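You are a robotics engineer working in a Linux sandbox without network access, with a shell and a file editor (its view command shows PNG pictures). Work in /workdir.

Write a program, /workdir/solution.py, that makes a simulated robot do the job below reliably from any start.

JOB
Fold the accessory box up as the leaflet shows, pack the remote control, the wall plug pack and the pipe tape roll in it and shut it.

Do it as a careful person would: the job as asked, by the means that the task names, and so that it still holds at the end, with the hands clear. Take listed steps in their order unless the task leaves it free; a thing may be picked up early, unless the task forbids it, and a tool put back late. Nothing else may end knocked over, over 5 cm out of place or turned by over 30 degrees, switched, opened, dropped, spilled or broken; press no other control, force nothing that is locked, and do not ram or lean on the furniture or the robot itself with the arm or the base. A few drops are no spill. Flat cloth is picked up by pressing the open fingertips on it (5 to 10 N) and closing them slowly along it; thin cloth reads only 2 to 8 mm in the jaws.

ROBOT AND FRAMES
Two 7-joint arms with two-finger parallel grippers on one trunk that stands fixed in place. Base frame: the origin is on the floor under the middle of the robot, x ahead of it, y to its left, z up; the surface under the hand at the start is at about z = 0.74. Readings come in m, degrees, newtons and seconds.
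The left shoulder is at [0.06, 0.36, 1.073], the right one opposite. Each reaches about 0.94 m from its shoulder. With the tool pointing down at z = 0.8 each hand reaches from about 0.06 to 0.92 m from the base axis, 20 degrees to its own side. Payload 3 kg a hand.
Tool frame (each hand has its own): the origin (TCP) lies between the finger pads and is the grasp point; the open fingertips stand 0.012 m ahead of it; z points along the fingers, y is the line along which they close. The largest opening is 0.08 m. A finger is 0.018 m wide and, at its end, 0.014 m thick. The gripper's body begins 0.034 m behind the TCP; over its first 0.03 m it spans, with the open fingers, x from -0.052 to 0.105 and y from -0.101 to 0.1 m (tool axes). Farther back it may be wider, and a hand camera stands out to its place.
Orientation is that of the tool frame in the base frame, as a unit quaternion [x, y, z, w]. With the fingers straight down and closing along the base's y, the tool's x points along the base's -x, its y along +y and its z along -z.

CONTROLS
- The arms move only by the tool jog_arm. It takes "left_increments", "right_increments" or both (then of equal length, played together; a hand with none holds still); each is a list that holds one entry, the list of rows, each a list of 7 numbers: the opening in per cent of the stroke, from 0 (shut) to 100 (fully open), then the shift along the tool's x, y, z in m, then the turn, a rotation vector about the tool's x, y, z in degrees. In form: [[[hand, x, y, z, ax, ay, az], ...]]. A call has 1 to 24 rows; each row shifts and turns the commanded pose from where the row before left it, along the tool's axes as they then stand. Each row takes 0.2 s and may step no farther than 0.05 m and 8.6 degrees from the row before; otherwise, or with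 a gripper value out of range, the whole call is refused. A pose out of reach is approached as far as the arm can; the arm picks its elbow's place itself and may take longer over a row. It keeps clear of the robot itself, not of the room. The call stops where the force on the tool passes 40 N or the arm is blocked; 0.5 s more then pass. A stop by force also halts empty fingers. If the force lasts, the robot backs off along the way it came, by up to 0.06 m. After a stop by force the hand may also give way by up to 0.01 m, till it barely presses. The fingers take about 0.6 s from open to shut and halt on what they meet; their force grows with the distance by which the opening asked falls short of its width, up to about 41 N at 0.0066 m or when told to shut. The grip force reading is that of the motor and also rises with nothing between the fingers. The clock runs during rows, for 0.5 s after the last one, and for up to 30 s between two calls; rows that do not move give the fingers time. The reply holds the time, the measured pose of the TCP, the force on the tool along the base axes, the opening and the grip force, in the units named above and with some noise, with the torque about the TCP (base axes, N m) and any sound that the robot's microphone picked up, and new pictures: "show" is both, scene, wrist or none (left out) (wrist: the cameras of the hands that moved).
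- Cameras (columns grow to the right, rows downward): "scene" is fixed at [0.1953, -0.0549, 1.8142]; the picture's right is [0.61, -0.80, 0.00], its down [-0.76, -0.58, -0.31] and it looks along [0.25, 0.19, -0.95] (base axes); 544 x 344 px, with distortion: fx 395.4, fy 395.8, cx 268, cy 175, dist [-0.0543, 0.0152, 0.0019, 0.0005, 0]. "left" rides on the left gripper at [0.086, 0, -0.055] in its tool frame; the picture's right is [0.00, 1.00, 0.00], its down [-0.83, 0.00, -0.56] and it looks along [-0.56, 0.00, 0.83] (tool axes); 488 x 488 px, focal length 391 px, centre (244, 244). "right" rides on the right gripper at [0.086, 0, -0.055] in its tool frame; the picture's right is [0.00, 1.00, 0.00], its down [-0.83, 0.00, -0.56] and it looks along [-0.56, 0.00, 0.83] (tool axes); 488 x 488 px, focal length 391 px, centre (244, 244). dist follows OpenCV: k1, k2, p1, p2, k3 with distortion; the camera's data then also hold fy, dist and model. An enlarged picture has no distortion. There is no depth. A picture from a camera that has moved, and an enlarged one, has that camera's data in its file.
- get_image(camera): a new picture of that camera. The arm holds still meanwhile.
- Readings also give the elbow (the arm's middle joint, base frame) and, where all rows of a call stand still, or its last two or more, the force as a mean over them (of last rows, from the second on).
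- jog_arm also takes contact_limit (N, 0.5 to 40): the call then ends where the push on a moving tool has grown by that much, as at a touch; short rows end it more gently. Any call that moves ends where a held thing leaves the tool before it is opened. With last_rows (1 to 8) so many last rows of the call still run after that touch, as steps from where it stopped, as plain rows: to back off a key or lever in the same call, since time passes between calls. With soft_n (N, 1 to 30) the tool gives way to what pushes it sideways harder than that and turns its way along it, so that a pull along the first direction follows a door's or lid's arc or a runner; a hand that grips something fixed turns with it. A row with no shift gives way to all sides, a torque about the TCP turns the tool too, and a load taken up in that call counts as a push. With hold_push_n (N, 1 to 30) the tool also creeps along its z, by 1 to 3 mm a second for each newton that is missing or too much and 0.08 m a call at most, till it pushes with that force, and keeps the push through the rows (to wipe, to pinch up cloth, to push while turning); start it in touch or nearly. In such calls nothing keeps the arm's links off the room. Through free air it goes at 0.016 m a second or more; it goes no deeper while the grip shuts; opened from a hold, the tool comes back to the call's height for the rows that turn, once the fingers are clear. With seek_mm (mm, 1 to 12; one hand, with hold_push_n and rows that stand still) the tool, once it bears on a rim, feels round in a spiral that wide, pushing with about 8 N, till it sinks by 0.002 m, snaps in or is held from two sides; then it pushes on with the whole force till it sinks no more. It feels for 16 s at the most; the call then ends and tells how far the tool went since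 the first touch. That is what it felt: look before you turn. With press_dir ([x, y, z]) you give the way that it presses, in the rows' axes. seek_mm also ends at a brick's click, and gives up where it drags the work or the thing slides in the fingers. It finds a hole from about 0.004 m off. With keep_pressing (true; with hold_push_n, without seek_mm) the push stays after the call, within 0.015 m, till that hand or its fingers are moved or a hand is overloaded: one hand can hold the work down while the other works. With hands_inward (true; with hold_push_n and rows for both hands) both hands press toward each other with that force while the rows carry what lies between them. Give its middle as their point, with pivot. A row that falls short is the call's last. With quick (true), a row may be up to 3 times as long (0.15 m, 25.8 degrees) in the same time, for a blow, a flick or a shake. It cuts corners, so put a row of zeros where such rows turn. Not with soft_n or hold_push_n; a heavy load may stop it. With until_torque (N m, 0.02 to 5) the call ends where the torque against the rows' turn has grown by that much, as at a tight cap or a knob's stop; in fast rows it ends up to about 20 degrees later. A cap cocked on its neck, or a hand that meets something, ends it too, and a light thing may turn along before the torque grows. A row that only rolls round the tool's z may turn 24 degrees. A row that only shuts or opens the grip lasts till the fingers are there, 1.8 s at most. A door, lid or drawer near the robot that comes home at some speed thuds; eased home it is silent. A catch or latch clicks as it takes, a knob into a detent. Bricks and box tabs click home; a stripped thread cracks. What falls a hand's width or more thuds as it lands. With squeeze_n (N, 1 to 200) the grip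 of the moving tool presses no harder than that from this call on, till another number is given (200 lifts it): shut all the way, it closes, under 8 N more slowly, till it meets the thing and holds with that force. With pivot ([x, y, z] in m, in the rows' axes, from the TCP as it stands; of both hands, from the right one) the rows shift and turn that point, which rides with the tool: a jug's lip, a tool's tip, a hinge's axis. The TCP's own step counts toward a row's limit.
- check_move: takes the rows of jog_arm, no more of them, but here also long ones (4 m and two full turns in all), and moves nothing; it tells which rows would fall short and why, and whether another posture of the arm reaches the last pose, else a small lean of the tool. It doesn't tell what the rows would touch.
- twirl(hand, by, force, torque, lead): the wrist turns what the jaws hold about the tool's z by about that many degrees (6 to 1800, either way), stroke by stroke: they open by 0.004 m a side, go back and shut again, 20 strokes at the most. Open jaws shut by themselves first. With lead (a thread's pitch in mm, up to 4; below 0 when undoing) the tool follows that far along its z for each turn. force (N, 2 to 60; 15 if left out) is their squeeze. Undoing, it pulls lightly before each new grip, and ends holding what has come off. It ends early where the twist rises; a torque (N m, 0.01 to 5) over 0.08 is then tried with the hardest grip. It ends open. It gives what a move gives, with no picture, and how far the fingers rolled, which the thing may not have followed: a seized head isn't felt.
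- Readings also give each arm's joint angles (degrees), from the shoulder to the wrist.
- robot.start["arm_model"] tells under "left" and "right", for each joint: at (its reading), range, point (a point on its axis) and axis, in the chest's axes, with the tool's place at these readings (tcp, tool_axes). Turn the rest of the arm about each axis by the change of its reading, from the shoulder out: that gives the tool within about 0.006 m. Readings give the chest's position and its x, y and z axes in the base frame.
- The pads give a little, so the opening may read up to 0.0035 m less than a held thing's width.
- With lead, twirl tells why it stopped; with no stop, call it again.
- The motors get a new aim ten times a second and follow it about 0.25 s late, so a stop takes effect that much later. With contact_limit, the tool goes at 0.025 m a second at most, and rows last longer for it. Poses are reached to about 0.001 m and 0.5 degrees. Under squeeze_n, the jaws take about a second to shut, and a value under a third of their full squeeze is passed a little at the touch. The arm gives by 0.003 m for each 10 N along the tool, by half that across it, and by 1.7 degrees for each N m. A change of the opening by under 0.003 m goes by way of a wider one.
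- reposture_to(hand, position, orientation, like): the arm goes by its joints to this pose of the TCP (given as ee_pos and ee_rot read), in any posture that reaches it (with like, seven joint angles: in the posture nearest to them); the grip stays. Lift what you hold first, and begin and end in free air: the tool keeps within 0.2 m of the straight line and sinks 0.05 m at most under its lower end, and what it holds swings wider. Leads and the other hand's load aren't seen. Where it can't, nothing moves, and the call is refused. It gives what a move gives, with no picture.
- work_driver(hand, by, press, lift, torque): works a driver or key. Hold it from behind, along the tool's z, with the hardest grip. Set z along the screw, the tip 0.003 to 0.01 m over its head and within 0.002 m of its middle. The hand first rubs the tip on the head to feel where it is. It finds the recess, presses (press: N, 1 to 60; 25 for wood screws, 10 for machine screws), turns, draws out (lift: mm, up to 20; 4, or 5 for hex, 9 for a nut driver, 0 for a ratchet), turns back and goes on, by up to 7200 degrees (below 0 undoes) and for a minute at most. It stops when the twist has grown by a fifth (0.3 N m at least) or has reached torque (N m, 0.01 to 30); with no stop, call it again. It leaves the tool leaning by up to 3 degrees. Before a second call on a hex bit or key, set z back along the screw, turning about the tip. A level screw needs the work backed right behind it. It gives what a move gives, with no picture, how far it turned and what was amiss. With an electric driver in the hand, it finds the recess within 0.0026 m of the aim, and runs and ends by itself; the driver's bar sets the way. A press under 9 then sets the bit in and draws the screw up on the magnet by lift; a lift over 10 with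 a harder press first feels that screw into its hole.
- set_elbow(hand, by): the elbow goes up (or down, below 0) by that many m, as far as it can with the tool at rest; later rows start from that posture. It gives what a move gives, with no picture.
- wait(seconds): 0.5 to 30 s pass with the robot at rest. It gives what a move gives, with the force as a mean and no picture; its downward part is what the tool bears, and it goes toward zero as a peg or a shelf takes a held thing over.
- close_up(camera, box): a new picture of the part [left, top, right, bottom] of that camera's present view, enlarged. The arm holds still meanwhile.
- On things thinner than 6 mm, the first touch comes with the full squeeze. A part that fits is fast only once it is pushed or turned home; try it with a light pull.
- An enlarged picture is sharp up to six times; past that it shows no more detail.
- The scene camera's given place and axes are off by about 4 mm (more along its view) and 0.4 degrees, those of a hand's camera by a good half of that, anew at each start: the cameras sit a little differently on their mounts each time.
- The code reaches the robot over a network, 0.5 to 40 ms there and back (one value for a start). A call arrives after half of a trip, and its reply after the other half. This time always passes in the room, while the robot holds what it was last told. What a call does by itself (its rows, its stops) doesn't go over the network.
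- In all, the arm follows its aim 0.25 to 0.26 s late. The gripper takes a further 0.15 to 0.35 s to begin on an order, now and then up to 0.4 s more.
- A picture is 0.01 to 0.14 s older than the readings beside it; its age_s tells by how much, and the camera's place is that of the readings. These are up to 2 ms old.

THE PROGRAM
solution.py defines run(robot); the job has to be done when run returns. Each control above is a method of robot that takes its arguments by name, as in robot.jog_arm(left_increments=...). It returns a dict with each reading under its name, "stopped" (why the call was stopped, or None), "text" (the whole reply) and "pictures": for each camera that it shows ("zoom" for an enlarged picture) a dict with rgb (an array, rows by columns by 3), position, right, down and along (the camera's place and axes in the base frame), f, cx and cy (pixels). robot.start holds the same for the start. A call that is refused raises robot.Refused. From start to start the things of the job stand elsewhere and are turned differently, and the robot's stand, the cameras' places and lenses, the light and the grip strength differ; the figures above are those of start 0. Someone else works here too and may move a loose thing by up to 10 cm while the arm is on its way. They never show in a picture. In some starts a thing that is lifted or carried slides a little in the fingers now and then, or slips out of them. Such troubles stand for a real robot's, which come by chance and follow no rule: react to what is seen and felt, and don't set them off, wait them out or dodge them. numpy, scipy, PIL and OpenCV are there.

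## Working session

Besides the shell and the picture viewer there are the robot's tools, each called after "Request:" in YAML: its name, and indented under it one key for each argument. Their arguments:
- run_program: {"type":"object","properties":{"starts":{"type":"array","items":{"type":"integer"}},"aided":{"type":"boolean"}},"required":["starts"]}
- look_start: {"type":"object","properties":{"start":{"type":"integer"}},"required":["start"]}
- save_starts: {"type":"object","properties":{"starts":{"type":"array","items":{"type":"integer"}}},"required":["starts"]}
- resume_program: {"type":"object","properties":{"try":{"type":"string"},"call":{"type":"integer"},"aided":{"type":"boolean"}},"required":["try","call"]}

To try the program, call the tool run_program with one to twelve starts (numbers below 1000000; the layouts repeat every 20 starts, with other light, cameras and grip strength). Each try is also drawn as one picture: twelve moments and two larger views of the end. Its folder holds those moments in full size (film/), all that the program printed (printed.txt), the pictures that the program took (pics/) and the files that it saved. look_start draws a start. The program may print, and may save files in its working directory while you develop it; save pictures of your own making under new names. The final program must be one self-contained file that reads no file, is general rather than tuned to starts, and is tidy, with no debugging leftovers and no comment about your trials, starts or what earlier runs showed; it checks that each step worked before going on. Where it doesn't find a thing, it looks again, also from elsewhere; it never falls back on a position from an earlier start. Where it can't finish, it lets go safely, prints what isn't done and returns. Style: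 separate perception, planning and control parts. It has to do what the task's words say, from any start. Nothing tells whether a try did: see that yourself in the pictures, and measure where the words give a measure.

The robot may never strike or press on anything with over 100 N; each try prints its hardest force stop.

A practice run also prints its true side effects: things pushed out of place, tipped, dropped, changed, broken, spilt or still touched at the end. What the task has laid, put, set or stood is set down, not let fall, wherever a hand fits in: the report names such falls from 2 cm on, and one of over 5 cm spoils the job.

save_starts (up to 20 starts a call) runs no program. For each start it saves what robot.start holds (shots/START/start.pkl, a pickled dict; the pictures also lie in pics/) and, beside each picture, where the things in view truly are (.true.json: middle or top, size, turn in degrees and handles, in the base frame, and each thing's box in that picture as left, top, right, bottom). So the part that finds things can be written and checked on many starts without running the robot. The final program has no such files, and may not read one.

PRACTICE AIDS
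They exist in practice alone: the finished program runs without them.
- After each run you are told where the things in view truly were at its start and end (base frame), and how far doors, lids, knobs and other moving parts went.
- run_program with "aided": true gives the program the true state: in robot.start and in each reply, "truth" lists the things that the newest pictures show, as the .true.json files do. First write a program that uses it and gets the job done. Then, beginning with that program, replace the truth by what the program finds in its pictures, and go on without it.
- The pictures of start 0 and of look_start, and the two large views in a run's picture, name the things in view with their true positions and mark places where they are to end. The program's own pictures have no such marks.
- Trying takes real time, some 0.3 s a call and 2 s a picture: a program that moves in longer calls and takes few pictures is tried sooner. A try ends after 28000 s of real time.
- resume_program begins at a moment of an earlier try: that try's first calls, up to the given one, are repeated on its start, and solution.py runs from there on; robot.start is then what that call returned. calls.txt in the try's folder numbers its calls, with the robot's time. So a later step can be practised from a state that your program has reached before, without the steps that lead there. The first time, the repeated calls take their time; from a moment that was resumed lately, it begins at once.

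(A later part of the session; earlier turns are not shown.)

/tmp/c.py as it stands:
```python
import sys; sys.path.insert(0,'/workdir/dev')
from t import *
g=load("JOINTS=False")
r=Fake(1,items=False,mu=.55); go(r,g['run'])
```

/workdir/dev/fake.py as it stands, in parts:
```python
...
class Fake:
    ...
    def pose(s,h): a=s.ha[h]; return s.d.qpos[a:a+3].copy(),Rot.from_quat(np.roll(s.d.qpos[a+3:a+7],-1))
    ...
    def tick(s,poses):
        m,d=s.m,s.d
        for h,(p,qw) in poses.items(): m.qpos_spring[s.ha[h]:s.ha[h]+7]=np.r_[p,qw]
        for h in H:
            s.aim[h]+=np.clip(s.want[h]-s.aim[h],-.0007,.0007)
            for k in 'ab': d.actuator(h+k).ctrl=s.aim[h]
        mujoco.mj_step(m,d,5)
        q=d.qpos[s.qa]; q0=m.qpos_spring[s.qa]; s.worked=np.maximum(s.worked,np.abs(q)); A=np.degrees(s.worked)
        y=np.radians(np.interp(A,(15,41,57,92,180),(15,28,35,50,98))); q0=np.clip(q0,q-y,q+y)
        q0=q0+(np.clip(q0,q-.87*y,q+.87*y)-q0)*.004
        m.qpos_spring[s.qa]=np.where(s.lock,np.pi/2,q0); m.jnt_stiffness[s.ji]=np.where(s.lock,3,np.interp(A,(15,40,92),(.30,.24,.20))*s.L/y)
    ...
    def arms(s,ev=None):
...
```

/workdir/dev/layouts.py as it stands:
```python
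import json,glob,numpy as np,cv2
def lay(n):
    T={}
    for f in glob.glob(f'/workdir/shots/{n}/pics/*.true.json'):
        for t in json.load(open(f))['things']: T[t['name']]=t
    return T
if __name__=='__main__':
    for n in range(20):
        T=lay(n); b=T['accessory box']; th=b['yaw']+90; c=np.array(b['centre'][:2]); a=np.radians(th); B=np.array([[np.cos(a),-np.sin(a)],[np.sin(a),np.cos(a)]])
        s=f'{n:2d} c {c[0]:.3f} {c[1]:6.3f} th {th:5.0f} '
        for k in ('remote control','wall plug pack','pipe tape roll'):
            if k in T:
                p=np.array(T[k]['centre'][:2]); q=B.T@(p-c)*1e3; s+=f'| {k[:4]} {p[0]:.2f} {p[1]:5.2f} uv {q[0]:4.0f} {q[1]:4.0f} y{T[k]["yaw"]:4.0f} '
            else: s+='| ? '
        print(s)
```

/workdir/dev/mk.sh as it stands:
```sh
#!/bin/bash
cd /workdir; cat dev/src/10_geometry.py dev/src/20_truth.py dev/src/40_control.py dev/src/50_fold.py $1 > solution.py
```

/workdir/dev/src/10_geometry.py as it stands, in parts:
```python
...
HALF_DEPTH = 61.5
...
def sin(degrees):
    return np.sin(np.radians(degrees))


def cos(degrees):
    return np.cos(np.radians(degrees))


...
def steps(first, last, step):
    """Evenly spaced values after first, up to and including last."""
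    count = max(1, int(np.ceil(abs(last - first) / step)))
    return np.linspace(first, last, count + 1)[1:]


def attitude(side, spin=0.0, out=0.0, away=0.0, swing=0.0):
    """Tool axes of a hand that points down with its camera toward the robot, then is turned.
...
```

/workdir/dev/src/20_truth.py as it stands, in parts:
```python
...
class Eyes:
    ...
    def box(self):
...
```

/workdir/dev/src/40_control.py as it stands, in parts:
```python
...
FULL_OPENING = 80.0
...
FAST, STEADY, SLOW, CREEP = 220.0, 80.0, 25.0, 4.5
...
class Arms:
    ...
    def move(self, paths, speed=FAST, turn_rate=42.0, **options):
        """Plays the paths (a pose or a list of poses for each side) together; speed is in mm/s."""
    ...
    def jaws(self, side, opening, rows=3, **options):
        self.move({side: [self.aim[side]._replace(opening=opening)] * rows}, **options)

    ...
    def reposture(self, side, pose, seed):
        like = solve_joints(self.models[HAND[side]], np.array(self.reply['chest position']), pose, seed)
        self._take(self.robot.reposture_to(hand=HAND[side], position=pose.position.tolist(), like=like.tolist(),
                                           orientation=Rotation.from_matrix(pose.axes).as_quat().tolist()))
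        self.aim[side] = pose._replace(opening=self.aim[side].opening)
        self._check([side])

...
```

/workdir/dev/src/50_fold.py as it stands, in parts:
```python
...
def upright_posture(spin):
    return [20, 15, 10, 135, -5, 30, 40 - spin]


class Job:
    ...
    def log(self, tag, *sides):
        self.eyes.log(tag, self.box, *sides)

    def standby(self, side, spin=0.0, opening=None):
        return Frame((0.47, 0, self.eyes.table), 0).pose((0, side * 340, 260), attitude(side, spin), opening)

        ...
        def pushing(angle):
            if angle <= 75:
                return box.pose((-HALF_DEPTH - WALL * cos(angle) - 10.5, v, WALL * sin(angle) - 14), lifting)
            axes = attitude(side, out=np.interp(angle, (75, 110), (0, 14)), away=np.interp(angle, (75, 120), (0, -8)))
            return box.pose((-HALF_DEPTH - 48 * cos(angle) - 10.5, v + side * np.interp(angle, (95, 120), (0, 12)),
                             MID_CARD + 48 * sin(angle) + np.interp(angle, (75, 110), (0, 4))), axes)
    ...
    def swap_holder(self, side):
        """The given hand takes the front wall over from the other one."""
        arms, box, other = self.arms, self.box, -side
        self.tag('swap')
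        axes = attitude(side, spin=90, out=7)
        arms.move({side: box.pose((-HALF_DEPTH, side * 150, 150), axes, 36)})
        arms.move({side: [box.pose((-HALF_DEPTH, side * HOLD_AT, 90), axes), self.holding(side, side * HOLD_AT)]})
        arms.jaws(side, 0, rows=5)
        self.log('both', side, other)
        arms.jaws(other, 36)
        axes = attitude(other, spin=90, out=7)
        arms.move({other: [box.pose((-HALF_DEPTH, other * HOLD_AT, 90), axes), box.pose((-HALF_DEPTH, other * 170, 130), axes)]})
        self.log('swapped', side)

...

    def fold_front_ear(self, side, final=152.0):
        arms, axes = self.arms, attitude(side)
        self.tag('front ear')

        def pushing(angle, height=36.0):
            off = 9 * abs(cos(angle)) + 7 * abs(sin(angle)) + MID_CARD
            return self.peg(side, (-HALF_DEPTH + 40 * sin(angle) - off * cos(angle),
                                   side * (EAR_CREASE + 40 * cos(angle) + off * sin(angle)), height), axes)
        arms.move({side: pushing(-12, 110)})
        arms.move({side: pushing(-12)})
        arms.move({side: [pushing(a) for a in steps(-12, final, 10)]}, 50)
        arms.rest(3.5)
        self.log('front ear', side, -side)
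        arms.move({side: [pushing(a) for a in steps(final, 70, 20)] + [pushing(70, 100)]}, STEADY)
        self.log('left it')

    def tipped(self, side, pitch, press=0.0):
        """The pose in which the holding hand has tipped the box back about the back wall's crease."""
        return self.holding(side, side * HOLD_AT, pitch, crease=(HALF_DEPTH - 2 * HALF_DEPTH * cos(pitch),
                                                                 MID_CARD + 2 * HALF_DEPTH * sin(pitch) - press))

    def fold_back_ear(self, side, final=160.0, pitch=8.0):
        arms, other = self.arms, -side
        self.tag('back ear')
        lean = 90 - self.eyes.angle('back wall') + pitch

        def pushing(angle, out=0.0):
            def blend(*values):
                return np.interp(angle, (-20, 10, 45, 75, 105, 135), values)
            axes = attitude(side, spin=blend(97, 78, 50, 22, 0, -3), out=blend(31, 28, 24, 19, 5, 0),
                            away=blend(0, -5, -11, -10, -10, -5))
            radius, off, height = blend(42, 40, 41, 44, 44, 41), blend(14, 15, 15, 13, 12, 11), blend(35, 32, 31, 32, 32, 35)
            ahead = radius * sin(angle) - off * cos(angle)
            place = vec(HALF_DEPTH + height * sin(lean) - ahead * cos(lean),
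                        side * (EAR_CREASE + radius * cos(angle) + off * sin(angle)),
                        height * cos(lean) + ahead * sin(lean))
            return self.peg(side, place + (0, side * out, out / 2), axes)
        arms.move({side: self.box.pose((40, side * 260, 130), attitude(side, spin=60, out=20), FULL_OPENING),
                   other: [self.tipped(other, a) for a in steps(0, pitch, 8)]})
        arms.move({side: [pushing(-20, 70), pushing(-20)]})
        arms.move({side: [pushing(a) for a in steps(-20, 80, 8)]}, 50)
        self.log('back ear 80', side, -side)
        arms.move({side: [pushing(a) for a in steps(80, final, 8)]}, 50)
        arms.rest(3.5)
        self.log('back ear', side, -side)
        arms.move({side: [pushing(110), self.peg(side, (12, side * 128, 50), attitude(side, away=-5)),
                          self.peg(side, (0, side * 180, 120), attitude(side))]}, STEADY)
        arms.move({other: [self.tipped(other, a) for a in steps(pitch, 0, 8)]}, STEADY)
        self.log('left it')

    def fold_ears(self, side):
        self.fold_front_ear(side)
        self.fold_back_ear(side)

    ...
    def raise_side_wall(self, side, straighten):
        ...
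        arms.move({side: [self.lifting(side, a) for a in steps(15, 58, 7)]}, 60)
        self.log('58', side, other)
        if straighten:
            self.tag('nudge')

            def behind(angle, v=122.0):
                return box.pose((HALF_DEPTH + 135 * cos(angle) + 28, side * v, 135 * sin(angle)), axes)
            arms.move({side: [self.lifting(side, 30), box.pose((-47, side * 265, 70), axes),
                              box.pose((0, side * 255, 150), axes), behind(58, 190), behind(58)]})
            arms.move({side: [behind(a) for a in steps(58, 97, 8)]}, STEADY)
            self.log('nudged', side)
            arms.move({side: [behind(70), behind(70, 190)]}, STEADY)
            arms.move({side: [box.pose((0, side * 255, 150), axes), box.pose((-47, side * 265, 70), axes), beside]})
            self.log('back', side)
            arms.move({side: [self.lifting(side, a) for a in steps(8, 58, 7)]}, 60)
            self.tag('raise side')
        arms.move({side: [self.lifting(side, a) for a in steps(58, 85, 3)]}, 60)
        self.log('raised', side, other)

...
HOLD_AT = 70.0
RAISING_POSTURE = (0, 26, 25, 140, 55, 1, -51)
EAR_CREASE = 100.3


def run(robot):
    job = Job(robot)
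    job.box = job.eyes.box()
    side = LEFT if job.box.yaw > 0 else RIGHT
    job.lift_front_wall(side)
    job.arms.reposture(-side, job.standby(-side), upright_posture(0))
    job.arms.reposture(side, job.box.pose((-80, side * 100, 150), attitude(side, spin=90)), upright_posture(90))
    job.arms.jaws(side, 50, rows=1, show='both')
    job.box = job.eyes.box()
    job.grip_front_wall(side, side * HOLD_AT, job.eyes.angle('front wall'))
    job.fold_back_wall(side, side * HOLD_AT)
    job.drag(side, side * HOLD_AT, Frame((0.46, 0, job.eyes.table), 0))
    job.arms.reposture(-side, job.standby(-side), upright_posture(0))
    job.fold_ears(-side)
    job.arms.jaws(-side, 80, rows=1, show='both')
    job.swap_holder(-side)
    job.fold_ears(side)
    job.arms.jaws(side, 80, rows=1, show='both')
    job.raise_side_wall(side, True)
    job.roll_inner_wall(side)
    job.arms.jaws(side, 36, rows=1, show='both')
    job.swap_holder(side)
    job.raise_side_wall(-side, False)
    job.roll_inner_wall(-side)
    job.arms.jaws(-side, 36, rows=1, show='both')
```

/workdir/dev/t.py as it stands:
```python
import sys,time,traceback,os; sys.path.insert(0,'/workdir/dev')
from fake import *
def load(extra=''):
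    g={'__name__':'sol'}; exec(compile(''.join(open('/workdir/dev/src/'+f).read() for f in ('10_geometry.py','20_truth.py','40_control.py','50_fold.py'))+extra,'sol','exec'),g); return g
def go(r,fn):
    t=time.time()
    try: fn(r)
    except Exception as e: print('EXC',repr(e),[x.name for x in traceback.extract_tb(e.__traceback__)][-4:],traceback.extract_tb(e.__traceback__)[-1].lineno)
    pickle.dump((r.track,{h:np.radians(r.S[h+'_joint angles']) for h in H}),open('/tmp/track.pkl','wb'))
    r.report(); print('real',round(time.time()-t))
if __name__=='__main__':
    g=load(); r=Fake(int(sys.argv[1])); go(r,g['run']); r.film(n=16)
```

```bash
cd /workdir/dev; python3 - <<'E'
s=open('fake.py').read()
s=s.replace("(15,28,35,50,98)))","(15,27,33,47,90)))")
open('fake.py','w').write(s)
s=open('src/50_fold.py').read()
s=s.replace("        arms.move({side: box.pose((-HALF_DEPTH, side * 150, 150), axes, 36)})\n        arms.move({side: [box.pose((-HALF_DEPTH, side * HOLD_AT, 90), axes),",
 "        arms.reposture(side, box.pose((-HALF_DEPTH, side * 170, 150), axes), HOLDING_POSTURE)\n        arms.move({side: [box.pose((-HALF_DEPTH, side * HOLD_AT, 90), axes, 36),")
s=s.replace("        arms.move({side: pushing(-12, 110)})\n        arms.move({side: pushing(-12)})\n","        arms.reposture(side, pushing(-12, 150), FRONT_EAR_POSTURE)\n        arms.move({side: [pushing(-12, 110), pushing(-12)]})\n")
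s=s.replace("""        arms.move({side: self.box.pose((40, side * 260, 130), attitude(side, spin=60, out=20), FULL_OPENING),
                   other: [self.tipped(other, a) for a in steps(0, pitch, 8)]})
        arms.move({side: [pushing(-20, 70), pushing(-20)]})
""","""        arms.reposture(side, pushing(-20, 90), BACK_EAR_POSTURE)
        arms.move({side: pushing(-20), other: self.tipped(other, pitch)})
""")
s=s.replace("RAISING_POSTURE = (0, 26, 25, 140, 55, 1, -51)\n","""RAISING_POSTURE = (0, 26, 25, 140, 55, 1, -51)
HOLDING_POSTURE = (25, 20, 14, 149, 5, 7, -58)
FRONT_EAR_POSTURE = (20, 15, 10, 135, -5, 30, 40)
BACK_EAR_POSTURE = (2, 26, 25, 140, 55, 1, -51)
""")
s=s.replace("    job.arms.reposture(-side, job.standby(-side), upright_posture(0))\n    job.fold_ears(-side)","    job.fold_ears(-side)")
s=s.replace("attitude(side, spin=90)), upright_posture(90))\n    job.arms.jaws(side, 50","attitude(side, spin=90)), HOLDING_POSTURE)\n    job.arms.jaws(side, 50")
open('src/50_fold.py','w').write(s)
E
python3 /tmp/c.py 2>&1 | cut -c1-200 | tail -n +24; python3 post.py 4 5 6 7 9
```

```text
  89.6 returned box [0, 0, 3] y-0.1 t1 bw=76 fw=89 | l [-62.0, 70.0, 30.2] F[-1, 0, 2] o2.3
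  90.7 dragged box [-1, 0, 2] y-0.2 t1 bw=81 fw=89 | l [-61.9, 69.8, 30.2] F[-1, 0, 2] o2.3
 104.2 front ear box [0, 1, 2] y0.1 t1 bw=81 fw=89 rfe=151 | r [-31.0, -118.1, 36.5] F[1, 0, 1] o80.0 | l [-61.7, 70.6, 29.6] F[-1, 1, 0] o2.3
 106.5 left it box [-1, -1, 2] y-0.3 t1 bw=82 fw=89 rfe=76
 114.3 back ear 80 box [0, 0, 12] y-0.3 t9 bw=90 fw=88 rbe=71 rfe=76 | r [47.7, -163.9, 31.5] F[1, -1, -1] o79.9 | l [-56.9, 70.4, 46.9] F[-1, 1, 1] o2.3
 120.3 back ear box [1, 1, 12] y0.3 t9 bw=74 fw=88 rbe=152 rfe=77 | r [44.6, -112.9, 40.3] F[-1, -1, 0] o79.9 | l [-56.3, 70.4, 47.0] F[0, 1, 1] o2.3
 124.1 left it box [0, 1, 3] y0.2 t1 bw=77 fw=88 rbe=91 rfe=77
 130.3 both box [0, 1, 3] y0.1 t2 bw=77 fw=88 rbe=91 rfe=77 | r [-61.3, -70.0, 29.5] F[0, 0, 0] o2.3 | l [-61.5, 70.2, 30.0] F[0, 0, 1] o2.3
 132.9 swapped box [0, 1, 3] y0.1 t2 bw=77 fw=88 rbe=91 rfe=77 | r [-61.4, -70.0, 30.0] F[0, 0, 1] o2.3
 144.0 front ear box [0, 0, 3] y-0.1 t2 bw=78 fw=88 lfe=154 rbe=90 rfe=77 | l [-31.0, 118.1, 36.5] F[1, 0, 1] o80.0 | r [-61.7, -70.6, 29.5] F[-1, -1, 0] o2.3
 146.3 left it box [-1, 2, 3] y0.3 t2 bw=81 fw=88 lfe=86 rbe=90 rfe=77
 154.2 back ear 80 box [0, 1, 13] y0.4 t10 bw=90 fw=88 lbe=71 lfe=86 rbe=90 rfe=77 | l [49.0, 164.1, 32.3] F[1, 2, -1] o79.8 | r [-56.8, -70.6, 46.9] F[-1, -1, 1] o2.3
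 160.2 back ear box [2, 0, 12] y-0.3 t10 bw=74 fw=88 lbe=153 lfe=86 rbe=90 rfe=77 | l [45.7, 112.8, 40.6] F[-1, 1, 0] o79.9 | r [-56.2, -70.3, 47.0] F[0, -1, 1] o2.3
 164.0 left it box [0, 0, 3] y-0.3 t2 bw=76 fw=88 lbe=91 lfe=86 rbe=90 rfe=77
 171.5 under box [16, 1, 42] y-0.1 t41 bw=76 fw=88 lbe=91 lfe=86 rbe=90 rfe=77 | l [-47.0, 231.5, 27.7] F[0, 0, 0] o-0.0 | r [-14.3, -70.1, 102.5] F[1, 0, 1] o2.3
 175.1 down box [1, 0, 2] y-0.5 bw=76 fw=90 lbe=91 lfe=86 liw=6 low=11 lwt=6 rbe=90 rfe=77 | l [-47.2, 232.2, 27.3] F[0, 1, -1] o-0.0 | r [-61.3, -70.4, 27.1] F[0, -1, 6] o2.3
 178.4 58 box [1, 1, 2] y-0.3 bw=76 fw=90 lbe=91 lfe=88 liw=5 low=52 lwt=6 rbe=90 rfe=77 | l [-30.2, 170.2, 82.7] F[0, 2, 0] o-0.0 | r [-61.4, -70.4, 27.2] F[0, -1, 6] o2.3
 184.2 nudged box [0, 1, 1] y0.2 bw=92 fw=90 lbe=91 lfe=88 llw=3 low=23 l=5 rbe=90 rfe=77 | l [73.6, 122.2, 134.1] F[1, 0, 0] o-0.0
 188.6 back box [0, 1, 1] y0.2 bw=87 fw=90 lbe=91 lfe=88 low=23 rbe=90 rfe=77 | l [-47.0, 256.0, 30.0] F[0, 0, 0] o-0.0
 196.6 raised box [0, 1, 1] y-0.3 bw=86 fw=90 lbe=91 lfe=89 liw=5 low=80 lwt=5 rbe=90 rfe=77 | l [-0.2, 137.8, 102.9] F[0, 1, 0] o-0.0 | r [-61.6, -70.1, 27.4] F[0, 0, 6] o2.3
 200.0 over box [1, 1, 1] y-0.3 bw=86 fw=90 lbe=91 lfe=90 liw=12 low=90 lwt=55 rbe=90 rfe=77 | l [-0.0, 96.0, 76.6] F[0, 2, 2] o55.9 | r [-61.6, -70.2, 27.4] F[0, 0, 6] o2.3
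 201.5 level box [1, 1, 1] y-0.3 bw=86 fw=90 lbe=91 lfe=90 liw=10 low=90 lwt=91 rbe=90 rfe=77 | l [-0.0, 83.4, 50.0] F[0, 1, 3] o56.0 | r [-61.6, -70.2, 27.4] F[0, 0, 6] o2.3
 203.4 down box [1, 1, 1] y-0.4 bw=86 fw=90 lbe=90 lfe=90 liw=34 low=90 lwt=111 rbe=90 rfe=77 | l [-0.0, 90.5, 28.6] F[0, -2, 4] o31.2 | r [-61.6, -70.3, 27.6] F[0, -1, 7] o2.3
 205.1 nearly box [1, 0, 1] y-0.2 bw=86 fw=90 lbe=90 lfe=90 liw=65 low=90 lwt=106 rbe=90 rfe=77 | l [-0.0, 98.0, 27.3] F[0, -3, 3] o13.9 | r [-61.4, -70.7, 27.4] F[0, -1, 6] o2.3
 206.4 squeezed box [0, 0, 1] y-0.2 bw=86 fw=90 lbe=90 lfe=90 liw=90 low=90 lwt=90 rbe=90 rfe=77 | l [-0.1, 100.6, 27.2] F[0, 1, 2] o8.2 | r [-61.4, -70.6, 27.2] F[0, -1, 6] o2.3
click True
 207.5 opened box [1, 0, 1] y-0.2 bw=86 fw=90 lbe=90 lfe=90 liw=90 low=90 lwt=90 rbe=90 rfe=77 | l [-0.0, 100.3, 26.0] F[0, 0, 0] o24.0 | r [-61.4, -70.6, 27.4] F[0, -1, 6] o2.3
 209.7 rolled box [1, 0, 3] y-0.2 t1 bw=86 fw=88 lbe=90 lfe=90 liw=90 low=90 lwt=90 rbe=90 rfe=77 | r [-61.4, -70.4, 30.0] F[0, -1, 1] o2.3
 216.1 both box [0, 1, 3] y-0.0 t1 bw=86 fw=89 lbe=90 lfe=90 liw=90 low=90 lwt=90 rbe=90 rfe=77 | l [-61.3, 70.0, 29.5] F[0, 0, 0] o2.3 | r [-61.5, -70.2, 30.0] F[0, 0, 1] o2.3
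 218.7 swapped box [0, 1, 3] y-0.0 t1 bw=86 fw=88 lbe=90 lfe=90 liw=90 low=90 lwt=90 rbe=90 rfe=77 | l [-61.4, 70.0, 30.0] F[0, 0, 1] o2.3
 223.3 under box [16, 1, 42] y0.0 t42 bw=83 fw=88 lbe=90 lfe=90 liw=90 low=90 lwt=90 rbe=90 rfe=77 | r [-47.0, -231.5, 27.7] F[0, 0, 0] o-0.0 | l [-14.3, 70.0, 102.4] F[1, 0, 1] o2.3
 226.9 down box [1, 1, 2] y0.4 bw=83 fw=90 lbe=90 lfe=90 liw=90 low=90 lwt=90 rbe=90 rfe=77 riw=5 row=10 rwt=6 | r [-47.1, -232.0, 27.3] F[0, -1, -1] o-0.0 | l [-61.4, 70.3, 27.3] F[0, 1, 6] o2.3
 230.2 58 box [1, 2, 3] y0.4 t1 bw=83 fw=89 lbe=90 lfe=90 liw=90 low=90 lwt=90 rbe=90 rfe=78 riw=12 row=17 rwt=62 | r [-30.3, -170.5, 82.4] F[-1, -2, -1] o-0.0 | l [-61.4, 70.7, 27.5] F[0, 2, 7] o2.4
 234.3 raised box [1, 1, 1] y0.2 bw=83 fw=90 lbe=90 lfe=90 liw=90 low=90 lwt=90 rbe=90 rfe=78 rwt=33 | r [-0.0, -137.3, 102.9] F[0, 0, 0] o-0.0 | l [-61.3, 70.1, 26.5] F[0, 0, 4] o2.3
 237.7 over box [1, 1, 1] y0.2 bw=83 fw=90 lbe=90 lfe=90 liw=90 low=90 lwt=90 rbe=90 rfe=78 rwt=33 | r [-0.0, -95.0, 75.8] F[0, 0, 0] o56.0 | l [-61.3, 70.1, 26.4] F[0, 0, 4] o2.3
 239.2 level box [1, 1, 1] y0.2 bw=83 fw=90 lbe=90 lfe=90 liw=90 low=90 lwt=90 rbe=90 rfe=80 rwt=33 | r [-0.0, -83.0, 48.8] F[0, 0, 0] o56.0 | l [-61.3, 70.1, 26.8] F[0, 0, 5] o2.3
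 241.1 down box [1, 1, 1] y0.2 bw=83 fw=90 lbe=90 lfe=90 liw=90 low=90 lwt=90 rbe=90 rfe=88 rwt=33 | r [-0.0, -91.5, 26.9] F[0, 0, 0] o31.0 | l [-61.3, 70.1, 26.8] F[0, 0, 5] o2.3
 242.8 nearly box [1, 1, 1] y0.2 bw=83 fw=90 lbe=90 lfe=90 liw=90 low=90 lwt=90 rbe=90 rfe=88 rwt=33 | r [-0.0, -99.5, 26.0] F[0, 0, 0] o12.0 | l [-61.3, 70.1, 26.7] F[0, 0, 5] o2.3
 244.1 squeezed box [1, 1, 1] y0.2 bw=83 fw=90 lbe=90 lfe=90 liw=90 low=90 lwt=90 rbe=90 rfe=90 rwt=33 | r [0.0, -99.6, 26.0] F[0, 2, 0] o2.3 | l [-61.3, 70.0, 26.7] F[0, 0, 5] o2.3
None True
 245.2 opened box [1, 1, 1] y0.2 bw=83 fw=90 lbe=90 lfe=90 liw=90 low=90 lwt=90 rbe=89 rfe=89 rwt=33 | r [-0.0, -100.3, 26.0] F[0, 0, 0] o24.0 | l [-61.3, 70.0, 26.7] F[0, 0, 5] o2.3
 247.4 rolled box [1, 1, 3] y0.2 t2 bw=83 fw=88 lbe=90 lfe=90 liw=90 low=90 lwt=90 rbe=89 rfe=90 rwt=32 | l [-61.3, 70.1, 30.0] F[0, 0, 1] o2.3
lift           gap 0.058 l7 l5b lim 22 l4 low 0.053 rl7 side 0.48  left body/right camera 10@2; left block/right camera 11@32
grip           gap 0.257 l7 bulge lim 22 l4 low 0.114 ll7 side 0.48  left body/front wall 10@49
back pin       gap 0.104 hand hand lim 27 l4 low 0.077 rl7 side 0.48  left body/front wall 10@51
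back swing     gap 0.054 l7 bulge lim 25 r7 low 0.077 rl7 side 0.5  left body/front wall 9@61; right block/base 10@66; right block/right outer wall 10@66; left body/left front ear 11@63
back over      gap 0.245 bulge hand lim 25 r7 low 0.143 ll7 side 0.5  left body/front wall 9@69; left body/left front ear 11@69
back return    gap 0.247 bulge bulge lim 23 l4 low 0.114 ll7 side 0.5  left body/front wall 8@82; left body/left front ear 10@82
drag           gap 0.345 l5b elbow lim 24 l4 low 0.114 ll7 side 0.5  left body/front wall 8@90; left body/left front ear 10@90
front ear      gap 0.059 hand hand lim 11 l4 low 0.114 ll7 side 0.49  right body/front wall 6@133; right body/right back ear 6@145; right body/right front ear 7@140; left body/front wall 8@91
back ear       gap 0.02 bulge l5b lim 22 l4 low 0.095 ll7 side 0.54  right block/right lid wing 3@108; right camera/front wall 3@116; left camera/front wall 3@156; left camera/left front ear 4@160
swap           gap 0.058 bulge bulge lim 14 l4 low 0.114 ll7 side 0.48  left body/left wall top 4@215; left body/left inner wall 5@215; right body/front wall 6@129; left body/front wall 6@130
raise side     gap 0.108 hand l7 lim 15 l4 low 0.098 ll7 side 0.57  right body/right inner wall 2@224; left body/left inner wall 3@171; left body/left wall top 4@219; right body/front wall 6@165
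nudge          gap 0.175 bulge l7 lim 14 l4 low 0.097 ll7 side 0.58  left body/left lid wing 2@181; right body/right back ear 6@179; right body/front wall 7@179; right body/right front ear 8@179
roll           gap 0.034 hand hand lim 24 l4 low 0.109 ll7 side 0.48  left body/left wall top 4@234; left body/left inner wall 5@234; left body/front wall 6@234; right body/front wall 7@197
TOUCH 181.7 ('nudge', 'left body', 'left lid wing')
calls 124 time 248 hardest 28
real 75
0 right lift [4, 13, 9, 121, 31, 74, 38] gap (0.058, 'l5b', 'l7', 'lift') lim (53, 2, 'lift') side 0.48 jump 5 end [5, 21, 10, 116, 31, 70, 39]
1 right lift [2, -19, 1, 149, 0, 51, 3] gap (0.218, 'bulge', 'l7', 'lift') lim (25, 4, 'grip') side 0.48 jump 0 end [2, -19, 1, 149, 0, 51, 3]
2 left lift [32, -4, 10, 152, 1, 31, -46] gap (0.021, 'bulge', 'l5b', 'back ear') lim (14, 4, 'swap') side 0.48 jump 7 end [17, -6, 12, 160, 19, 23, -77]
3 right back pin [3, 25, 12, 101, 11, 72, -171] gap (0.054, 'bulge', 'l7', 'back swing') lim (25, 7, 'back over') side 0.50 jump 5 end [-7, 32, 7, 89, 7, 80, -184]
4 right front ear [17, -13, 13, 162, 6, 30, 25] gap (0.069, 'hand', 'hand', 'front ear') lim (11, 4, 'front ear') side 0.48 jump 10 end [11, 4, 15, 153, -3, 23, 29]
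   from [-7, 32, 7, 89, 7, 80, -184]
      [87, -25, -65, 160, -39, 38, 56] gap (0.069, 'hand', 'hand', 'front ear') lim (1, 1, 'front ear') side 0.58 jump 42 end [137, -12, -115, 152, -26, 25, 45]
      [76, -19, -53, 161, -28, 34, 49] gap (0.028, 'bulge', 'bulge', 'front ear') lim (12, 4, 'front ear') side 0.54 jump 40 end [88, 9, -58, 153, 18, 24, 14]
      [58, -15, -32, 162, -15, 31, 40] gap (0.037, 'bulge', 'bulge', 'front ear') lim (11, 4, 'front ear') side 0.51 jump 23 end [67, 6, -39, 153, 9, 23, 20]
      [46, -13, -19, 162, -8, 31, 35] gap (0.048, 'bulge', 'bulge', 'front ear') lim (11, 4, 'front ear') side 0.49 jump 15 end [51, 5, -23, 153, 5, 23, 23]
      [33, -13, -5, 162, -2, 30, 30] gap (0.065, 'bulge', 'bulge', 'front ear') lim (11, 4, 'front ear') side 0.48 jump 8 end [33, 4, -6, 153, 1, 23, 26]
      [15, -13, 15, 162, 7, 30, 24] gap (0.069, 'hand', 'hand', 'front ear') lim (11, 4, 'front ear') side 0.48 jump 12 end [8, 5, 18, 153, -4, 23, 29]
      [3, -14, 29, 162, 13, 31, 20] gap (0.069, 'hand', 'hand', 'front ear') lim (11, 4, 'front ear') side 0.48 jump 21 end [-9, 5, 35, 153, -8, 23, 32]
      [-16, -18, 50, 161, 26, 33, 11] gap (0.069, 'hand', 'hand', 'front ear') lim (12, 4, 'front ear') side 0.48 jump 36 end [-31, 8, 55, 153, -17, 24, 39]
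      [-28, -24, 64, 160, 38, 37, 2] gap (0.026, 'bulge', 'bulge', 'front ear') lim (13, 4, 'front ear') side 0.48 jump 42 end [-85, -11, 116, 152, 24, 25, 10]
5 right back ear [-29, 32, 38, 126, 26, 27, -117] gap (0.022, 'bulge', 'bulge', 'back ear') lim (22, 4, 'back ear') side 0.54 jump 16 end [69, 2, -50, 152, 4, 26, 16]
   from [11, 4, 15, 153, -3, 23, 29]
      [46, 34, -40, 121, 73, 55, -142] gap (0.007, 'l5b', 'bulge', 'back ear') lim (23, 4, 'back ear') side 0.47 jump 15 end [105, 16, -81, 151, 31, 30, -4]
      [34, 30, -27, 122, 67, 48, -140] gap (0.012, 'l5b', 'bulge', 'back ear') lim (22, 4, 'back ear') side 0.47 jump 17 end [98, 7, -77, 152, 15, 27, 8]
      [23, 27, -15, 122, 61, 44, -138] gap (0.015, 'l5b', 'bulge', 'back ear') lim (22, 4, 'back ear') side 0.48 jump 18 end [87, 4, -67, 152, 8, 26, 13]
      [0, 27, 9, 124, 50, 36, -132] gap (0.02, 'l5b', 'bulge', 'back ear') lim (22, 4, 'back ear') side 0.48 jump 18 end [75, 2, -56, 152, 4, 26, 15]
      [-15, 28, 24, 125, 40, 32, -126] gap (0.021, 'bulge', 'bulge', 'back ear') lim (22, 4, 'back ear') side 0.50 jump 17 end [71, 2, -52, 152, 4, 26, 16]
      [-31, 33, 39, 126, 24, 27, -115] gap (0.022, 'bulge', 'bulge', 'back ear') lim (22, 4, 'back ear') side 0.55 jump 16 end [69, 2, -50, 152, 4, 26, 16]
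      [-43, 40, 50, 127, 4, 25, -101] gap (0.024, 'bulge', 'bulge', 'back ear') lim (22, 4, 'back ear') side 0.59 jump 17 end [64, 2, -45, 152, 3, 26, 16]
      [-52, 49, 57, 127, -19, 26, -85] gap (0.032, 'bulge', 'bulge', 'back ear') lim (22, 4, 'back ear') side 0.63 jump 17 end [51, 2, -32, 152, 2, 26, 17]
      [-58, 58, 62, 125, -37, 30, -73] gap (0.054, 'bulge', 'bulge', 'back ear') lim (22, 4, 'back ear') side 0.67 jump 14 end [27, 1, -8, 152, 0, 26, 18]
      [-62, 66, 66, 124, -49, 36, -65] gap (0.062, 'hand', 'hand', 'back ear') lim (22, 4, 'back ear') side 0.68 jump 9 end [-12, 2, 30, 152, -2, 26, 20]
      [-66, 77, 71, 122, -62, 44, -59] gap (0.062, 'hand', 'hand', 'back ear') lim (20, 2, 'back ear') side 0.70 jump 10 end [-73, 39, 84, 147, -60, 47, 60]
6 right swap [5, -10, 25, 160, 23, 28, -80] gap (0.037, 'hand', 'hand', 'roll') lim (14, 4, 'swap') side 0.48 jump 13 end [-11, -7, 43, 160, 27, 25, -83]
   from [69, 2, -50, 152, 4, 26, 16]
      [89, -21, -69, 159, -28, 29, -44] gap (0.037, 'hand', 'hand', 'roll') lim (1, 1, 'back ear') side 0.57 jump 37 end [101, -24, -83, 158, -39, 28, -37]
      [80, -16, -57, 160, -16, 27, -53] gap (-0.04, 'bulge', 'l5b', 'back ear') lim (14, 4, 'swap') side 0.53 jump 35 end [89, -13, -66, 160, -14, 23, -54]
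      [68, -13, -43, 160, -6, 26, -60] gap (-0.031, 'bulge', 'l5b', 'back ear') lim (13, 4, 'swap') side 0.51 jump 19 end [81, -10, -56, 161, -5, 22, -61]
      [56, -11, -30, 160, 2, 26, -65] gap (-0.019, 'bulge', 'l5b', 'back ear') lim (13, 4, 'swap') side 0.49 jump 13 end [65, -7, -39, 161, 4, 22, -67]
      [44, -10, -17, 160, 8, 26, -69] gap (-0.007, 'bulge', 'l5b', 'back ear') lim (13, 4, 'swap') side 0.47 jump 13 end [50, -6, -23, 161, 10, 22, -71]
      [28, -10, 1, 160, 14, 27, -74] gap (0.012, 'bulge', 'l5b', 'back ear') lim (14, 4, 'swap') side 0.48 jump 13 end [26, -6, 3, 160, 17, 23, -76]
      [10, -10, 20, 160, 21, 28, -78] gap (0.037, 'bulge', 'bulge', 'back ear') lim (14, 4, 'swap') side 0.48 jump 13 end [-3, -7, 34, 160, 25, 24, -81]
      [-8, -12, 39, 159, 28, 29, -84] gap (0.037, 'hand', 'hand', 'roll') lim (15, 4, 'swap') side 0.48 jump 22 end [-31, -11, 64, 159, 37, 27, -90]
      [-23, -15, 56, 158, 37, 32, -90] gap (0.037, 'hand', 'hand', 'roll') lim (14, 4, 'swap') side 0.51 jump 39 end [-91, 13, 113, 160, -14, 23, -54]
      [-34, -21, 68, 157, 46, 36, -96] gap (-0.04, 'bulge', 'l5b', 'back ear') lim (14, 4, 'swap') side 0.51 jump 32 end [-91, 13, 113, 160, -14, 23, -54]
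7 left front ear [18, -13, 13, 162, 6, 30, 25] gap (0.069, 'hand', 'hand', 'front ear') lim (11, 4, 'front ear') side 0.48 jump 10 end [11, 4, 15, 153, -3, 23, 29]
   from [17, -6, 12, 160, 19, 23, -77]
      [87, -25, -65, 160, -39, 38, 56] gap (0.069, 'hand', 'hand', 'front ear') lim (1, 1, 'front ear') side 0.58 jump 42 end [137, -12, -115, 152, -26, 25, 45]
      [76, -19, -53, 161, -28, 34, 49] gap (0.055, 'bulge', 'l7', 'front ear') lim (12, 4, 'front ear') side 0.54 jump 40 end [88, 9, -57, 153, 18, 24, 14]
      [58, -15, -32, 162, -15, 31, 40] gap (0.067, 'bulge', 'bulge', 'front ear') lim (11, 4, 'front ear') side 0.51 jump 22 end [67, 6, -39, 153, 9, 23, 20]
      [46, -13, -19, 162, -8, 30, 35] gap (0.069, 'hand', 'hand', 'front ear') lim (11, 4, 'front ear') side 0.49 jump 15 end [51, 5, -23, 153, 5, 23, 23]
      [33, -13, -5, 162, -2, 30, 30] gap (0.069, 'hand', 'hand', 'front ear') lim (11, 4, 'front ear') side 0.48 jump 8 end [33, 4, -6, 153, 1, 23, 26]
      [15, -13, 15, 162, 7, 30, 24] gap (0.069, 'hand', 'hand', 'front ear') lim (11, 4, 'front ear') side 0.48 jump 12 end [8, 4, 18, 153, -4, 23, 29]
      [3, -14, 29, 162, 13, 31, 19] gap (0.069, 'hand', 'hand', 'front ear') lim (11, 4, 'front ear') side 0.48 jump 21 end [-9, 5, 35, 153, -8, 23, 32]
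      [-16, -18, 50, 161, 26, 33, 11] gap (0.069, 'hand', 'hand', 'front ear') lim (12, 4, 'front ear') side 0.48 jump 36 end [-31, 8, 55, 153, -17, 24, 39]
      [-28, -24, 64, 160, 38, 37, 2] gap (0.048, 'bulge', 'l7', 'front ear') lim (13, 4, 'front ear') side 0.48 jump 42 end [-85, -11, 116, 152, 24, 25, 10]
8 left back ear [-29, 33, 38, 126, 26, 27, -117] gap (0.045, 'bulge', 'bulge', 'back ear') lim (22, 4, 'back ear') side 0.54 jump 16 end [69, 2, -50, 152, 4, 26, 16]
9 left raise side [-53, -13, 61, 159, 65, 45, -137] gap (0.034, 'hand', 'hand', 'roll') lim (14, 4, 'nudge') side 0.58 jump 32 end [27, 1, -1, 148, 0, 31, 25]
   from [69, 2, -50, 152, 4, 26, 16]
      [76, -28, -80, 165, 0, 22, -93] gap (0.034, 'hand', 'hand', 'roll') lim (1, 1, 'raise side') side 0.63 jump 20 end [120, -12, -97, 148, -23, 33, 42]
      [71, -20, -69, 164, 25, 24, -110] gap (0.034, 'hand', 'hand', 'roll') lim (1, 1, 'raise side') side 0.59 jump 27 end [120, -12, -97, 148, -23, 33, 42]
      [60, -13, -55, 162, 39, 28, -120] gap (-0.007, 'bulge', 'l7', 'roll') lim (12, 4, 'raise side') side 0.53 jump 29 end [115, 32, -85, 145, 49, 44, -9]
      [47, -10, -41, 162, 46, 31, -125] gap (-0.0, 'bulge', 'l7', 'roll') lim (12, 4, 'raise side') side 0.51 jump 14 end [113, 20, -84, 146, 35, 36, 1]
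      [34, -8, -27, 161, 50, 33, -127] gap (0.017, 'bulge', 'l7', 'roll') lim (13, 4, 'raise side') side 0.49 jump 17 end [93, 3, -67, 148, 5, 31, 22]
      [18, -7, -11, 161, 52, 34, -129] gap (0.034, 'hand', 'hand', 'roll') lim (13, 4, 'raise side') side 0.48 jump 11 end [69, 1, -44, 148, 2, 31, 24]
      [-1, -7, 9, 160, 55, 36, -131] gap (0.034, 'hand', 'hand', 'roll') lim (14, 4, 'raise side') side 0.48 jump 9 end [51, 1, -25, 148, 1, 31, 25]
      [-22, -8, 30, 160, 58, 38, -133] gap (0.034, 'hand', 'hand', 'roll') lim (14, 4, 'raise side') side 0.50 jump 11 end [36, 1, -11, 148, 0, 31, 25]
      [-34, -9, 42, 160, 60, 40, -134] gap (0.034, 'hand', 'hand', 'roll') lim (14, 4, 'raise side') side 0.54 jump 13 end [30, 1, -5, 148, 0, 31, 25]
      [-47, -12, 55, 159, 63, 43, -136] gap (0.034, 'hand', 'hand', 'roll') lim (14, 4, 'nudge') side 0.58 jump 20 end [27, 1, -2, 148, 0, 31, 25]
      [-62, -19, 70, 159, 69, 49, -139] gap (0.034, 'hand', 'hand', 'roll') lim (14, 4, 'nudge') side 0.58 jump 30 end [27, 1, -1, 148, 0, 31, 25]
      [-105, 92, 82, 157, -80, 67, -41] gap (0.034, 'hand', 'hand', 'roll') lim (1, 2, 'nudge') side 0.75 jump 7 end [-65, 88, 93, 141, -86, 91, 76]
      [-102, 62, 84, 160, -61, 41, -51] gap (0.034, 'hand', 'hand', 'roll') lim (14, 4, 'raise side') side 0.74 jump 19 end [-61, 14, 83, 147, -26, 34, 44]
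      [-101, 47, 86, 162, -44, 30, -62] gap (0.034, 'hand', 'hand', 'roll') lim (12, 4, 'raise side') side 0.71 jump 15 end [-3, 1, 29, 148, -1, 31, 26]
      [-101, 41, 89, 163, -32, 26, -70] gap (0.034, 'hand', 'hand', 'roll') lim (11, 4, 'raise side') side 0.68 jump 16 end [8, 1, 17, 148, -1, 31, 26]
10 left swap [5, -10, 25, 160, 23, 28, -80] gap (0.034, 'hand', 'hand', 'roll') lim (14, 4, 'swap') side 0.48 jump 13 end [15, 22, 20, 149, -12, 7, -45]
11 right raise side [-53, -13, 61, 159, 65, 45, -137] gap (0.034, 'hand', 'hand', 'roll') lim (15, 4, 'raise side') side 0.57 jump 12 end [28, 1, -3, 148, 0, 31, 25]
```

```bash
cd /workdir/dev; python3 - <<'E'
s=open('src/50_fold.py').read()
s=s.replace("def fold_front_ear(self, side, final=152.0)","def fold_front_ear(self, side, final=163.0)")
s=s.replace("def behind(angle, v=122.0):","def behind(angle, v=126.0):").replace("HALF_DEPTH + 135 * cos(angle) + 28, side * v, 135 * sin(angle)","HALF_DEPTH + 138 * cos(angle) + 28, side * v, 138 * sin(angle)").replace("behind(58, 190), behind(58)]","behind(60, 190), behind(60)]").replace("steps(58, 97, 8)]}, STEADY)\n            self.log('nudged'","steps(60, 97, 8)]}, STEADY)\n            self.log('nudged'")
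s=s.replace("RAISING_POSTURE = (0, 26, 25, 140, 55, 1, -51)","RAISING_POSTURE = (-22, -8, 30, 160, 58, 38, -133)")
s=s.replace("HOLDING_POSTURE = (25, 20, 14, 149, 5, 7, -58)","HOLDING_POSTURE = (5, -10, 25, 160, 23, 28, -80)")
s=s.replace("FRONT_EAR_POSTURE = (20, 15, 10, 135, -5, 30, 40)","FRONT_EAR_POSTURE = (22, -13, 8, 162, 4, 30, 26)")
s=s.replace("BACK_EAR_POSTURE = (2, 26, 25, 140, 55, 1, -51)","BACK_EAR_POSTURE = (-31, 33, 39, 126, 24, 27, -115)")
s=s.replace("    job.fold_ears(-side)\n    job.arms.jaws(-side, 80, rows=1, show='both')\n    job.swap_holder(-side)\n    job.fold_ears(side)\n    job.arms.jaws(side, 80, rows=1, show='both')\n",
"    side = -side\n    job.swap_holder(side)\n    job.fold_ears(-side)\n    job.arms.jaws(-side, 80, rows=1, show='both')\n    job.swap_holder(-side)\n    job.fold_ears(side)\n    job.arms.jaws(side, 80, rows=1, show='both')\n")
s=s.replace("        arms.move({side: [pushing(-12, 110), pushing(-12)]})","        arms.move({side: [pushing(-12, 110), pushing(-12)]})")
open('src/50_fold.py','w').write(s)
E
python3 /tmp/c.py 2>&1 | cut -c1-200 | tail -n +24 | grep -vE "^ ?[0-9.]+ (both|swapped|left it|opened|nearly)"; ./mk.sh
```

```text
  89.7 returned box [0, 0, 3] y-0.1 t1 bw=76 fw=89 | l [-62.0, 70.0, 30.2] F[-1, 0, 2] o2.3
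  90.8 dragged box [-1, 0, 3] y-0.2 t1 bw=81 fw=89 | l [-61.9, 69.8, 30.2] F[-1, 0, 1] o2.3
  96.6 both box [0, 0, 3] y-0.0 t1 bw=81 fw=89 | r [-61.6, -70.0, 29.5] F[0, 0, 0] o2.3 | l [-61.6, 69.9, 30.1] F[0, 0, 1] o2.3
  99.2 swapped box [0, 0, 3] y0.0 t1 bw=81 fw=88 | r [-61.6, -70.0, 30.0] F[0, 0, 1] o2.3
 110.8 front ear box [0, -1, 3] y-0.0 t1 bw=81 fw=88 lfe=161 | l [-37.7, 112.9, 36.3] F[1, 1, 1] o79.9 | r [-61.8, -70.6, 29.7] F[-1, -1, 0] o2.3
 120.8 back ear 80 box [0, 0, 12] y0.4 t9 bw=90 fw=89 lbe=71 lfe=83 | l [47.6, 163.9, 31.4] F[1, 1, -1] o79.9 | r [-56.9, -70.4, 46.9] F[-1, -1, 1] o2.3
 126.8 back ear box [1, -1, 11] y-0.3 t9 bw=74 fw=89 lbe=152 lfe=83 | l [44.5, 112.8, 40.2] F[-1, 1, 0] o79.9 | r [-56.3, -70.3, 47.0] F[0, -1, 1] o2.3
 150.8 front ear box [0, 0, 3] y0.0 t2 bw=78 fw=88 lbe=90 lfe=83 rfe=162 | r [-37.7, -112.8, 36.3] F[1, 0, 1] o80.0 | l [-61.8, 70.5, 29.7] F[-1, 1, 0] o2.3
 160.8 back ear 80 box [0, 0, 12] y-0.3 t9 bw=89 fw=88 lbe=90 lfe=83 rbe=71 rfe=86 | r [48.9, -164.1, 32.3] F[1, -2, -1] o79.8 | l [-56.8, 70.6, 46.9] F[-1, 1, 1] o2.3
 166.8 back ear box [1, 0, 11] y0.4 t9 bw=74 fw=88 lbe=90 lfe=83 rbe=153 rfe=86 | r [45.7, -112.8, 40.6] F[-1, -1, 0] o79.9 | l [-56.2, 70.3, 47.0] F[0, 1, 1] o2.3
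 178.0 under box [16, 0, 42] y0.1 t41 bw=76 fw=88 lbe=90 lfe=83 rbe=91 rfe=86 | r [-47.0, -231.5, 27.7] F[0, 0, 0] o-0.0 | l [-14.3, 70.1, 102.5] F[1, 0, 1] o2.3
 181.6 down box [1, 0, 2] y0.4 bw=76 fw=90 lbe=90 lfe=83 rbe=91 rfe=86 riw=5 row=11 rwt=6 | r [-47.1, -232.1, 27.3] F[0, -1, -1] o-0.0 | l [-61.4, 70.4, 26.8] F[0, 1, 5] o2.3
 184.9 58 box [1, 1, 2] y0.4 bw=76 fw=90 lbe=90 lfe=83 rbe=91 rfe=87 riw=6 row=51 rwt=6 | r [-30.2, -170.2, 82.7] F[0, -2, 0] o-0.0 | l [-61.4, 70.5, 26.2] F[0, 1, 4] o2.3
 190.5 nudged box [0, 0, 1] y-0.3 bw=92 fw=90 lbe=90 lfe=83 l=5 rbe=91 rfe=87 rlw=3 row=22 | r [73.2, -126.2, 137.0] F[1, 0, 0] o-0.0
 194.9 back box [0, 0, 1] y-0.1 bw=87 fw=90 lbe=90 lfe=83 rbe=91 rfe=87 row=22 | r [-47.0, -256.0, 30.0] F[0, 0, 0] o-0.0
 202.9 raised box [1, 0, 1] y0.3 bw=87 fw=90 lbe=90 lfe=83 rbe=91 rfe=89 riw=5 row=79 rwt=5 | r [-0.2, -137.8, 103.0] F[0, -1, 0] o-0.0 | l [-61.5, 70.4, 26.6] F[0, 1, 5] o2.3
 206.3 over box [1, 0, 1] y0.3 bw=86 fw=90 lbe=90 lfe=83 rbe=91 rfe=90 riw=12 row=90 rwt=55 | r [0.0, -96.1, 76.6] F[0, -2, 2] o55.9 | l [-61.4, 70.6, 26.5] F[0, 1, 4] o2.3
 207.8 level box [1, 0, 1] y0.3 bw=86 fw=90 lbe=90 lfe=83 rbe=91 rfe=90 riw=10 row=90 rwt=91 | r [-0.0, -83.4, 50.0] F[0, -1, 3] o56.0 | l [-61.4, 70.6, 26.5] F[0, 1, 4] o2.3
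 209.7 down box [1, 0, 1] y0.2 bw=86 fw=90 lbe=90 lfe=83 rbe=90 rfe=90 riw=35 row=90 rwt=112 | r [-0.0, -90.4, 28.6] F[0, 2, 4] o31.2 | l [-61.4, 70.3, 26.0] F[0, 1, 3] o2.3
 212.7 squeezed box [0, 0, 2] y-0.0 bw=87 fw=90 lbe=90 lfe=83 rbe=90 rfe=90 riw=90 row=90 rwt=90 | r [-0.1, -100.1, 27.2] F[0, 0, 3] o8.2 | l [-61.5, 69.8, 24.9] F[0, 0, 1] o2.3
click True
 216.0 rolled box [0, 0, 4] y-0.0 t3 bw=86 fw=87 lbe=90 lfe=83 rbe=90 rfe=90 riw=90 row=90 rwt=90 | l [-61.3, 69.9, 30.0] F[0, 0, 1] o2.3
 229.6 under box [16, 1, 43] y-0.0 t43 bw=83 fw=87 lbe=90 lfe=83 rbe=90 rfe=90 riw=90 row=90 rwt=90 | l [-47.0, 231.5, 27.7] F[0, 0, 0] o-0.0 | r [-14.3, -70.0, 102.4] F[1, 0, 1] o2.3
 233.2 down box [1, 0, 3] y-0.4 t1 bw=83 fw=89 lbe=90 lfe=83 liw=5 low=10 lwt=6 rbe=90 rfe=90 riw=90 row=90 rwt=90 | l [-47.2, 232.0, 27.3] F[0, 1, -1] o-0.0 | r [-61.6, -70.4, 25.5] F[0, -1, 2] o2.3
 236.5 58 box [1, 0, 3] y-0.4 t1 bw=83 fw=89 lbe=90 lfe=87 liw=5 low=51 lwt=6 rbe=90 rfe=90 riw=90 row=90 rwt=90 | l [-30.2, 170.2, 82.7] F[0, 2, 0] o-0.0 | r [-61.1, -70.9, 25.3] F[1, -2, 2] o2.3
 240.6 raised box [1, 0, 3] y-0.5 t1 bw=83 fw=89 lbe=90 lfe=89 liw=5 low=79 lwt=5 rbe=90 rfe=90 riw=90 row=90 rwt=90 | l [-0.3, 137.8, 102.9] F[-1, 1, 0] o-0.0 | r [-61.2, -70.6, 25.3] F[1, -1, 2] o2.
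 244.0 over box [1, -1, 2] y-0.3 bw=83 fw=89 lbe=91 lfe=90 liw=12 low=90 lwt=55 rbe=90 rfe=90 riw=90 row=90 rwt=90 | l [-0.0, 96.1, 76.6] F[0, 2, 2] o55.8 | r [-61.3, -71.2, 24.7] F[0, -2, 0] o2.3
 245.5 level box [1, -1, 2] y-0.3 bw=83 fw=90 lbe=91 lfe=90 liw=11 low=90 lwt=91 rbe=90 rfe=90 riw=90 row=90 rwt=90 | l [-0.0, 83.4, 50.2] F[0, 1, 3] o56.0 | r [-61.3, -71.0, 24.5] F[0, -2, 0] o2.3
 247.4 down box [1, 0, 2] y-0.2 bw=84 fw=90 lbe=90 lfe=90 liw=53 low=90 lwt=96 rbe=90 rfe=90 riw=90 row=90 rwt=90 | l [0.0, 90.6, 28.4] F[0, -2, 3] o31.2 | r [-61.5, -70.0, 24.3] F[0, 0, 0] o2.3
 250.4 squeezed box [1, 0, 2] y-0.2 bw=84 fw=89 lbe=90 lfe=90 liw=90 low=90 lwt=90 rbe=90 rfe=90 riw=90 row=90 rwt=90 | l [-0.0, 100.5, 26.9] F[0, 0, 2] o8.2 | r [-61.4, -70.6, 24.5] F[0, -1, 0] o2.3
click True
 253.7 rolled box [1, 0, 5] y-0.2 t3 bw=84 fw=87 lbe=90 lfe=90 liw=90 low=90 lwt=90 rbe=90 rfe=90 riw=90 row=90 rwt=90 | r [-61.2, -70.3, 30.0] F[0, -1, 1] o2.3
lift           gap 0.058 l7 l5b lim 22 l4 low 0.053 rl7 side 0.48  left body/right camera 10@2; left block/right camera 11@32
grip           gap 0.257 l7 bulge lim 22 l4 low 0.114 ll7 side 0.48  left body/front wall 10@49
back pin       gap 0.104 hand hand lim 27 l4 low 0.077 rl7 side 0.48  left body/front wall 10@51
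back swing     gap 0.054 l7 bulge lim 25 r7 low 0.077 rl7 side 0.5  left body/front wall 9@62; right block/base 10@66; right block/right outer wall 10@66; left body/left front ear 11@63
back over      gap 0.261 bulge hand lim 25 r7 low 0.143 ll7 side 0.5  left body/front wall 8@75; left body/left front ear 11@70
back return    gap 0.264 bulge hand lim 23 l4 low 0.114 ll7 side 0.5  left body/front wall 8@82; left body/left front ear 10@82
drag           gap 0.392 l7 elbow lim 25 l4 low 0.114 ll7 side 0.5  left body/front wall 8@90; left body/left front ear 10@90
swap           gap 0.08 l7 l7 lim 14 l4 low 0.114 ll7 side 0.49  right body/right wall top 1@221; right body/right inner wall 3@221; left body/front wall 3@223; right body/front wall 4@221
front ear      gap 0.054 hand hand lim 11 l4 low 0.114 ll7 side 0.48  left body/front wall 6@151; left body/left back ear 6@152; right body/front wall 7@100; left body/left front ear 8@151
back ear       gap 0.043 bulge bulge lim 22 l4 low 0.096 rl7 side 0.55  left camera/front wall 4@123; right camera/front wall 4@163; left block/left lid wing 5@115; left camera/left front ear 5@127
raise side     gap 0.108 hand l7 lim 14 l4 low 0.098 ll7 side 0.49  left body/left inner wall 0@230; right body/right wall top 1@225; right body/right inner wall 2@178; right body/front wall 4@225
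nudge          gap 0.171 l7 bulge lim 16 r4 low 0.097 rl7 side 0.5  left body/front wall 6@185; left body/left back ear 6@185; left body/left front ear 8@185; right body/right lid wing 8@188
roll           gap 0.034 hand hand lim 24 l4 low 0.109 ll7 side 0.48  right body/right wall top 1@246; right body/right inner wall 2@250; right body/front wall 3@249; left body/front wall 4@212
calls 129 time 254 hardest 28
real 98
```

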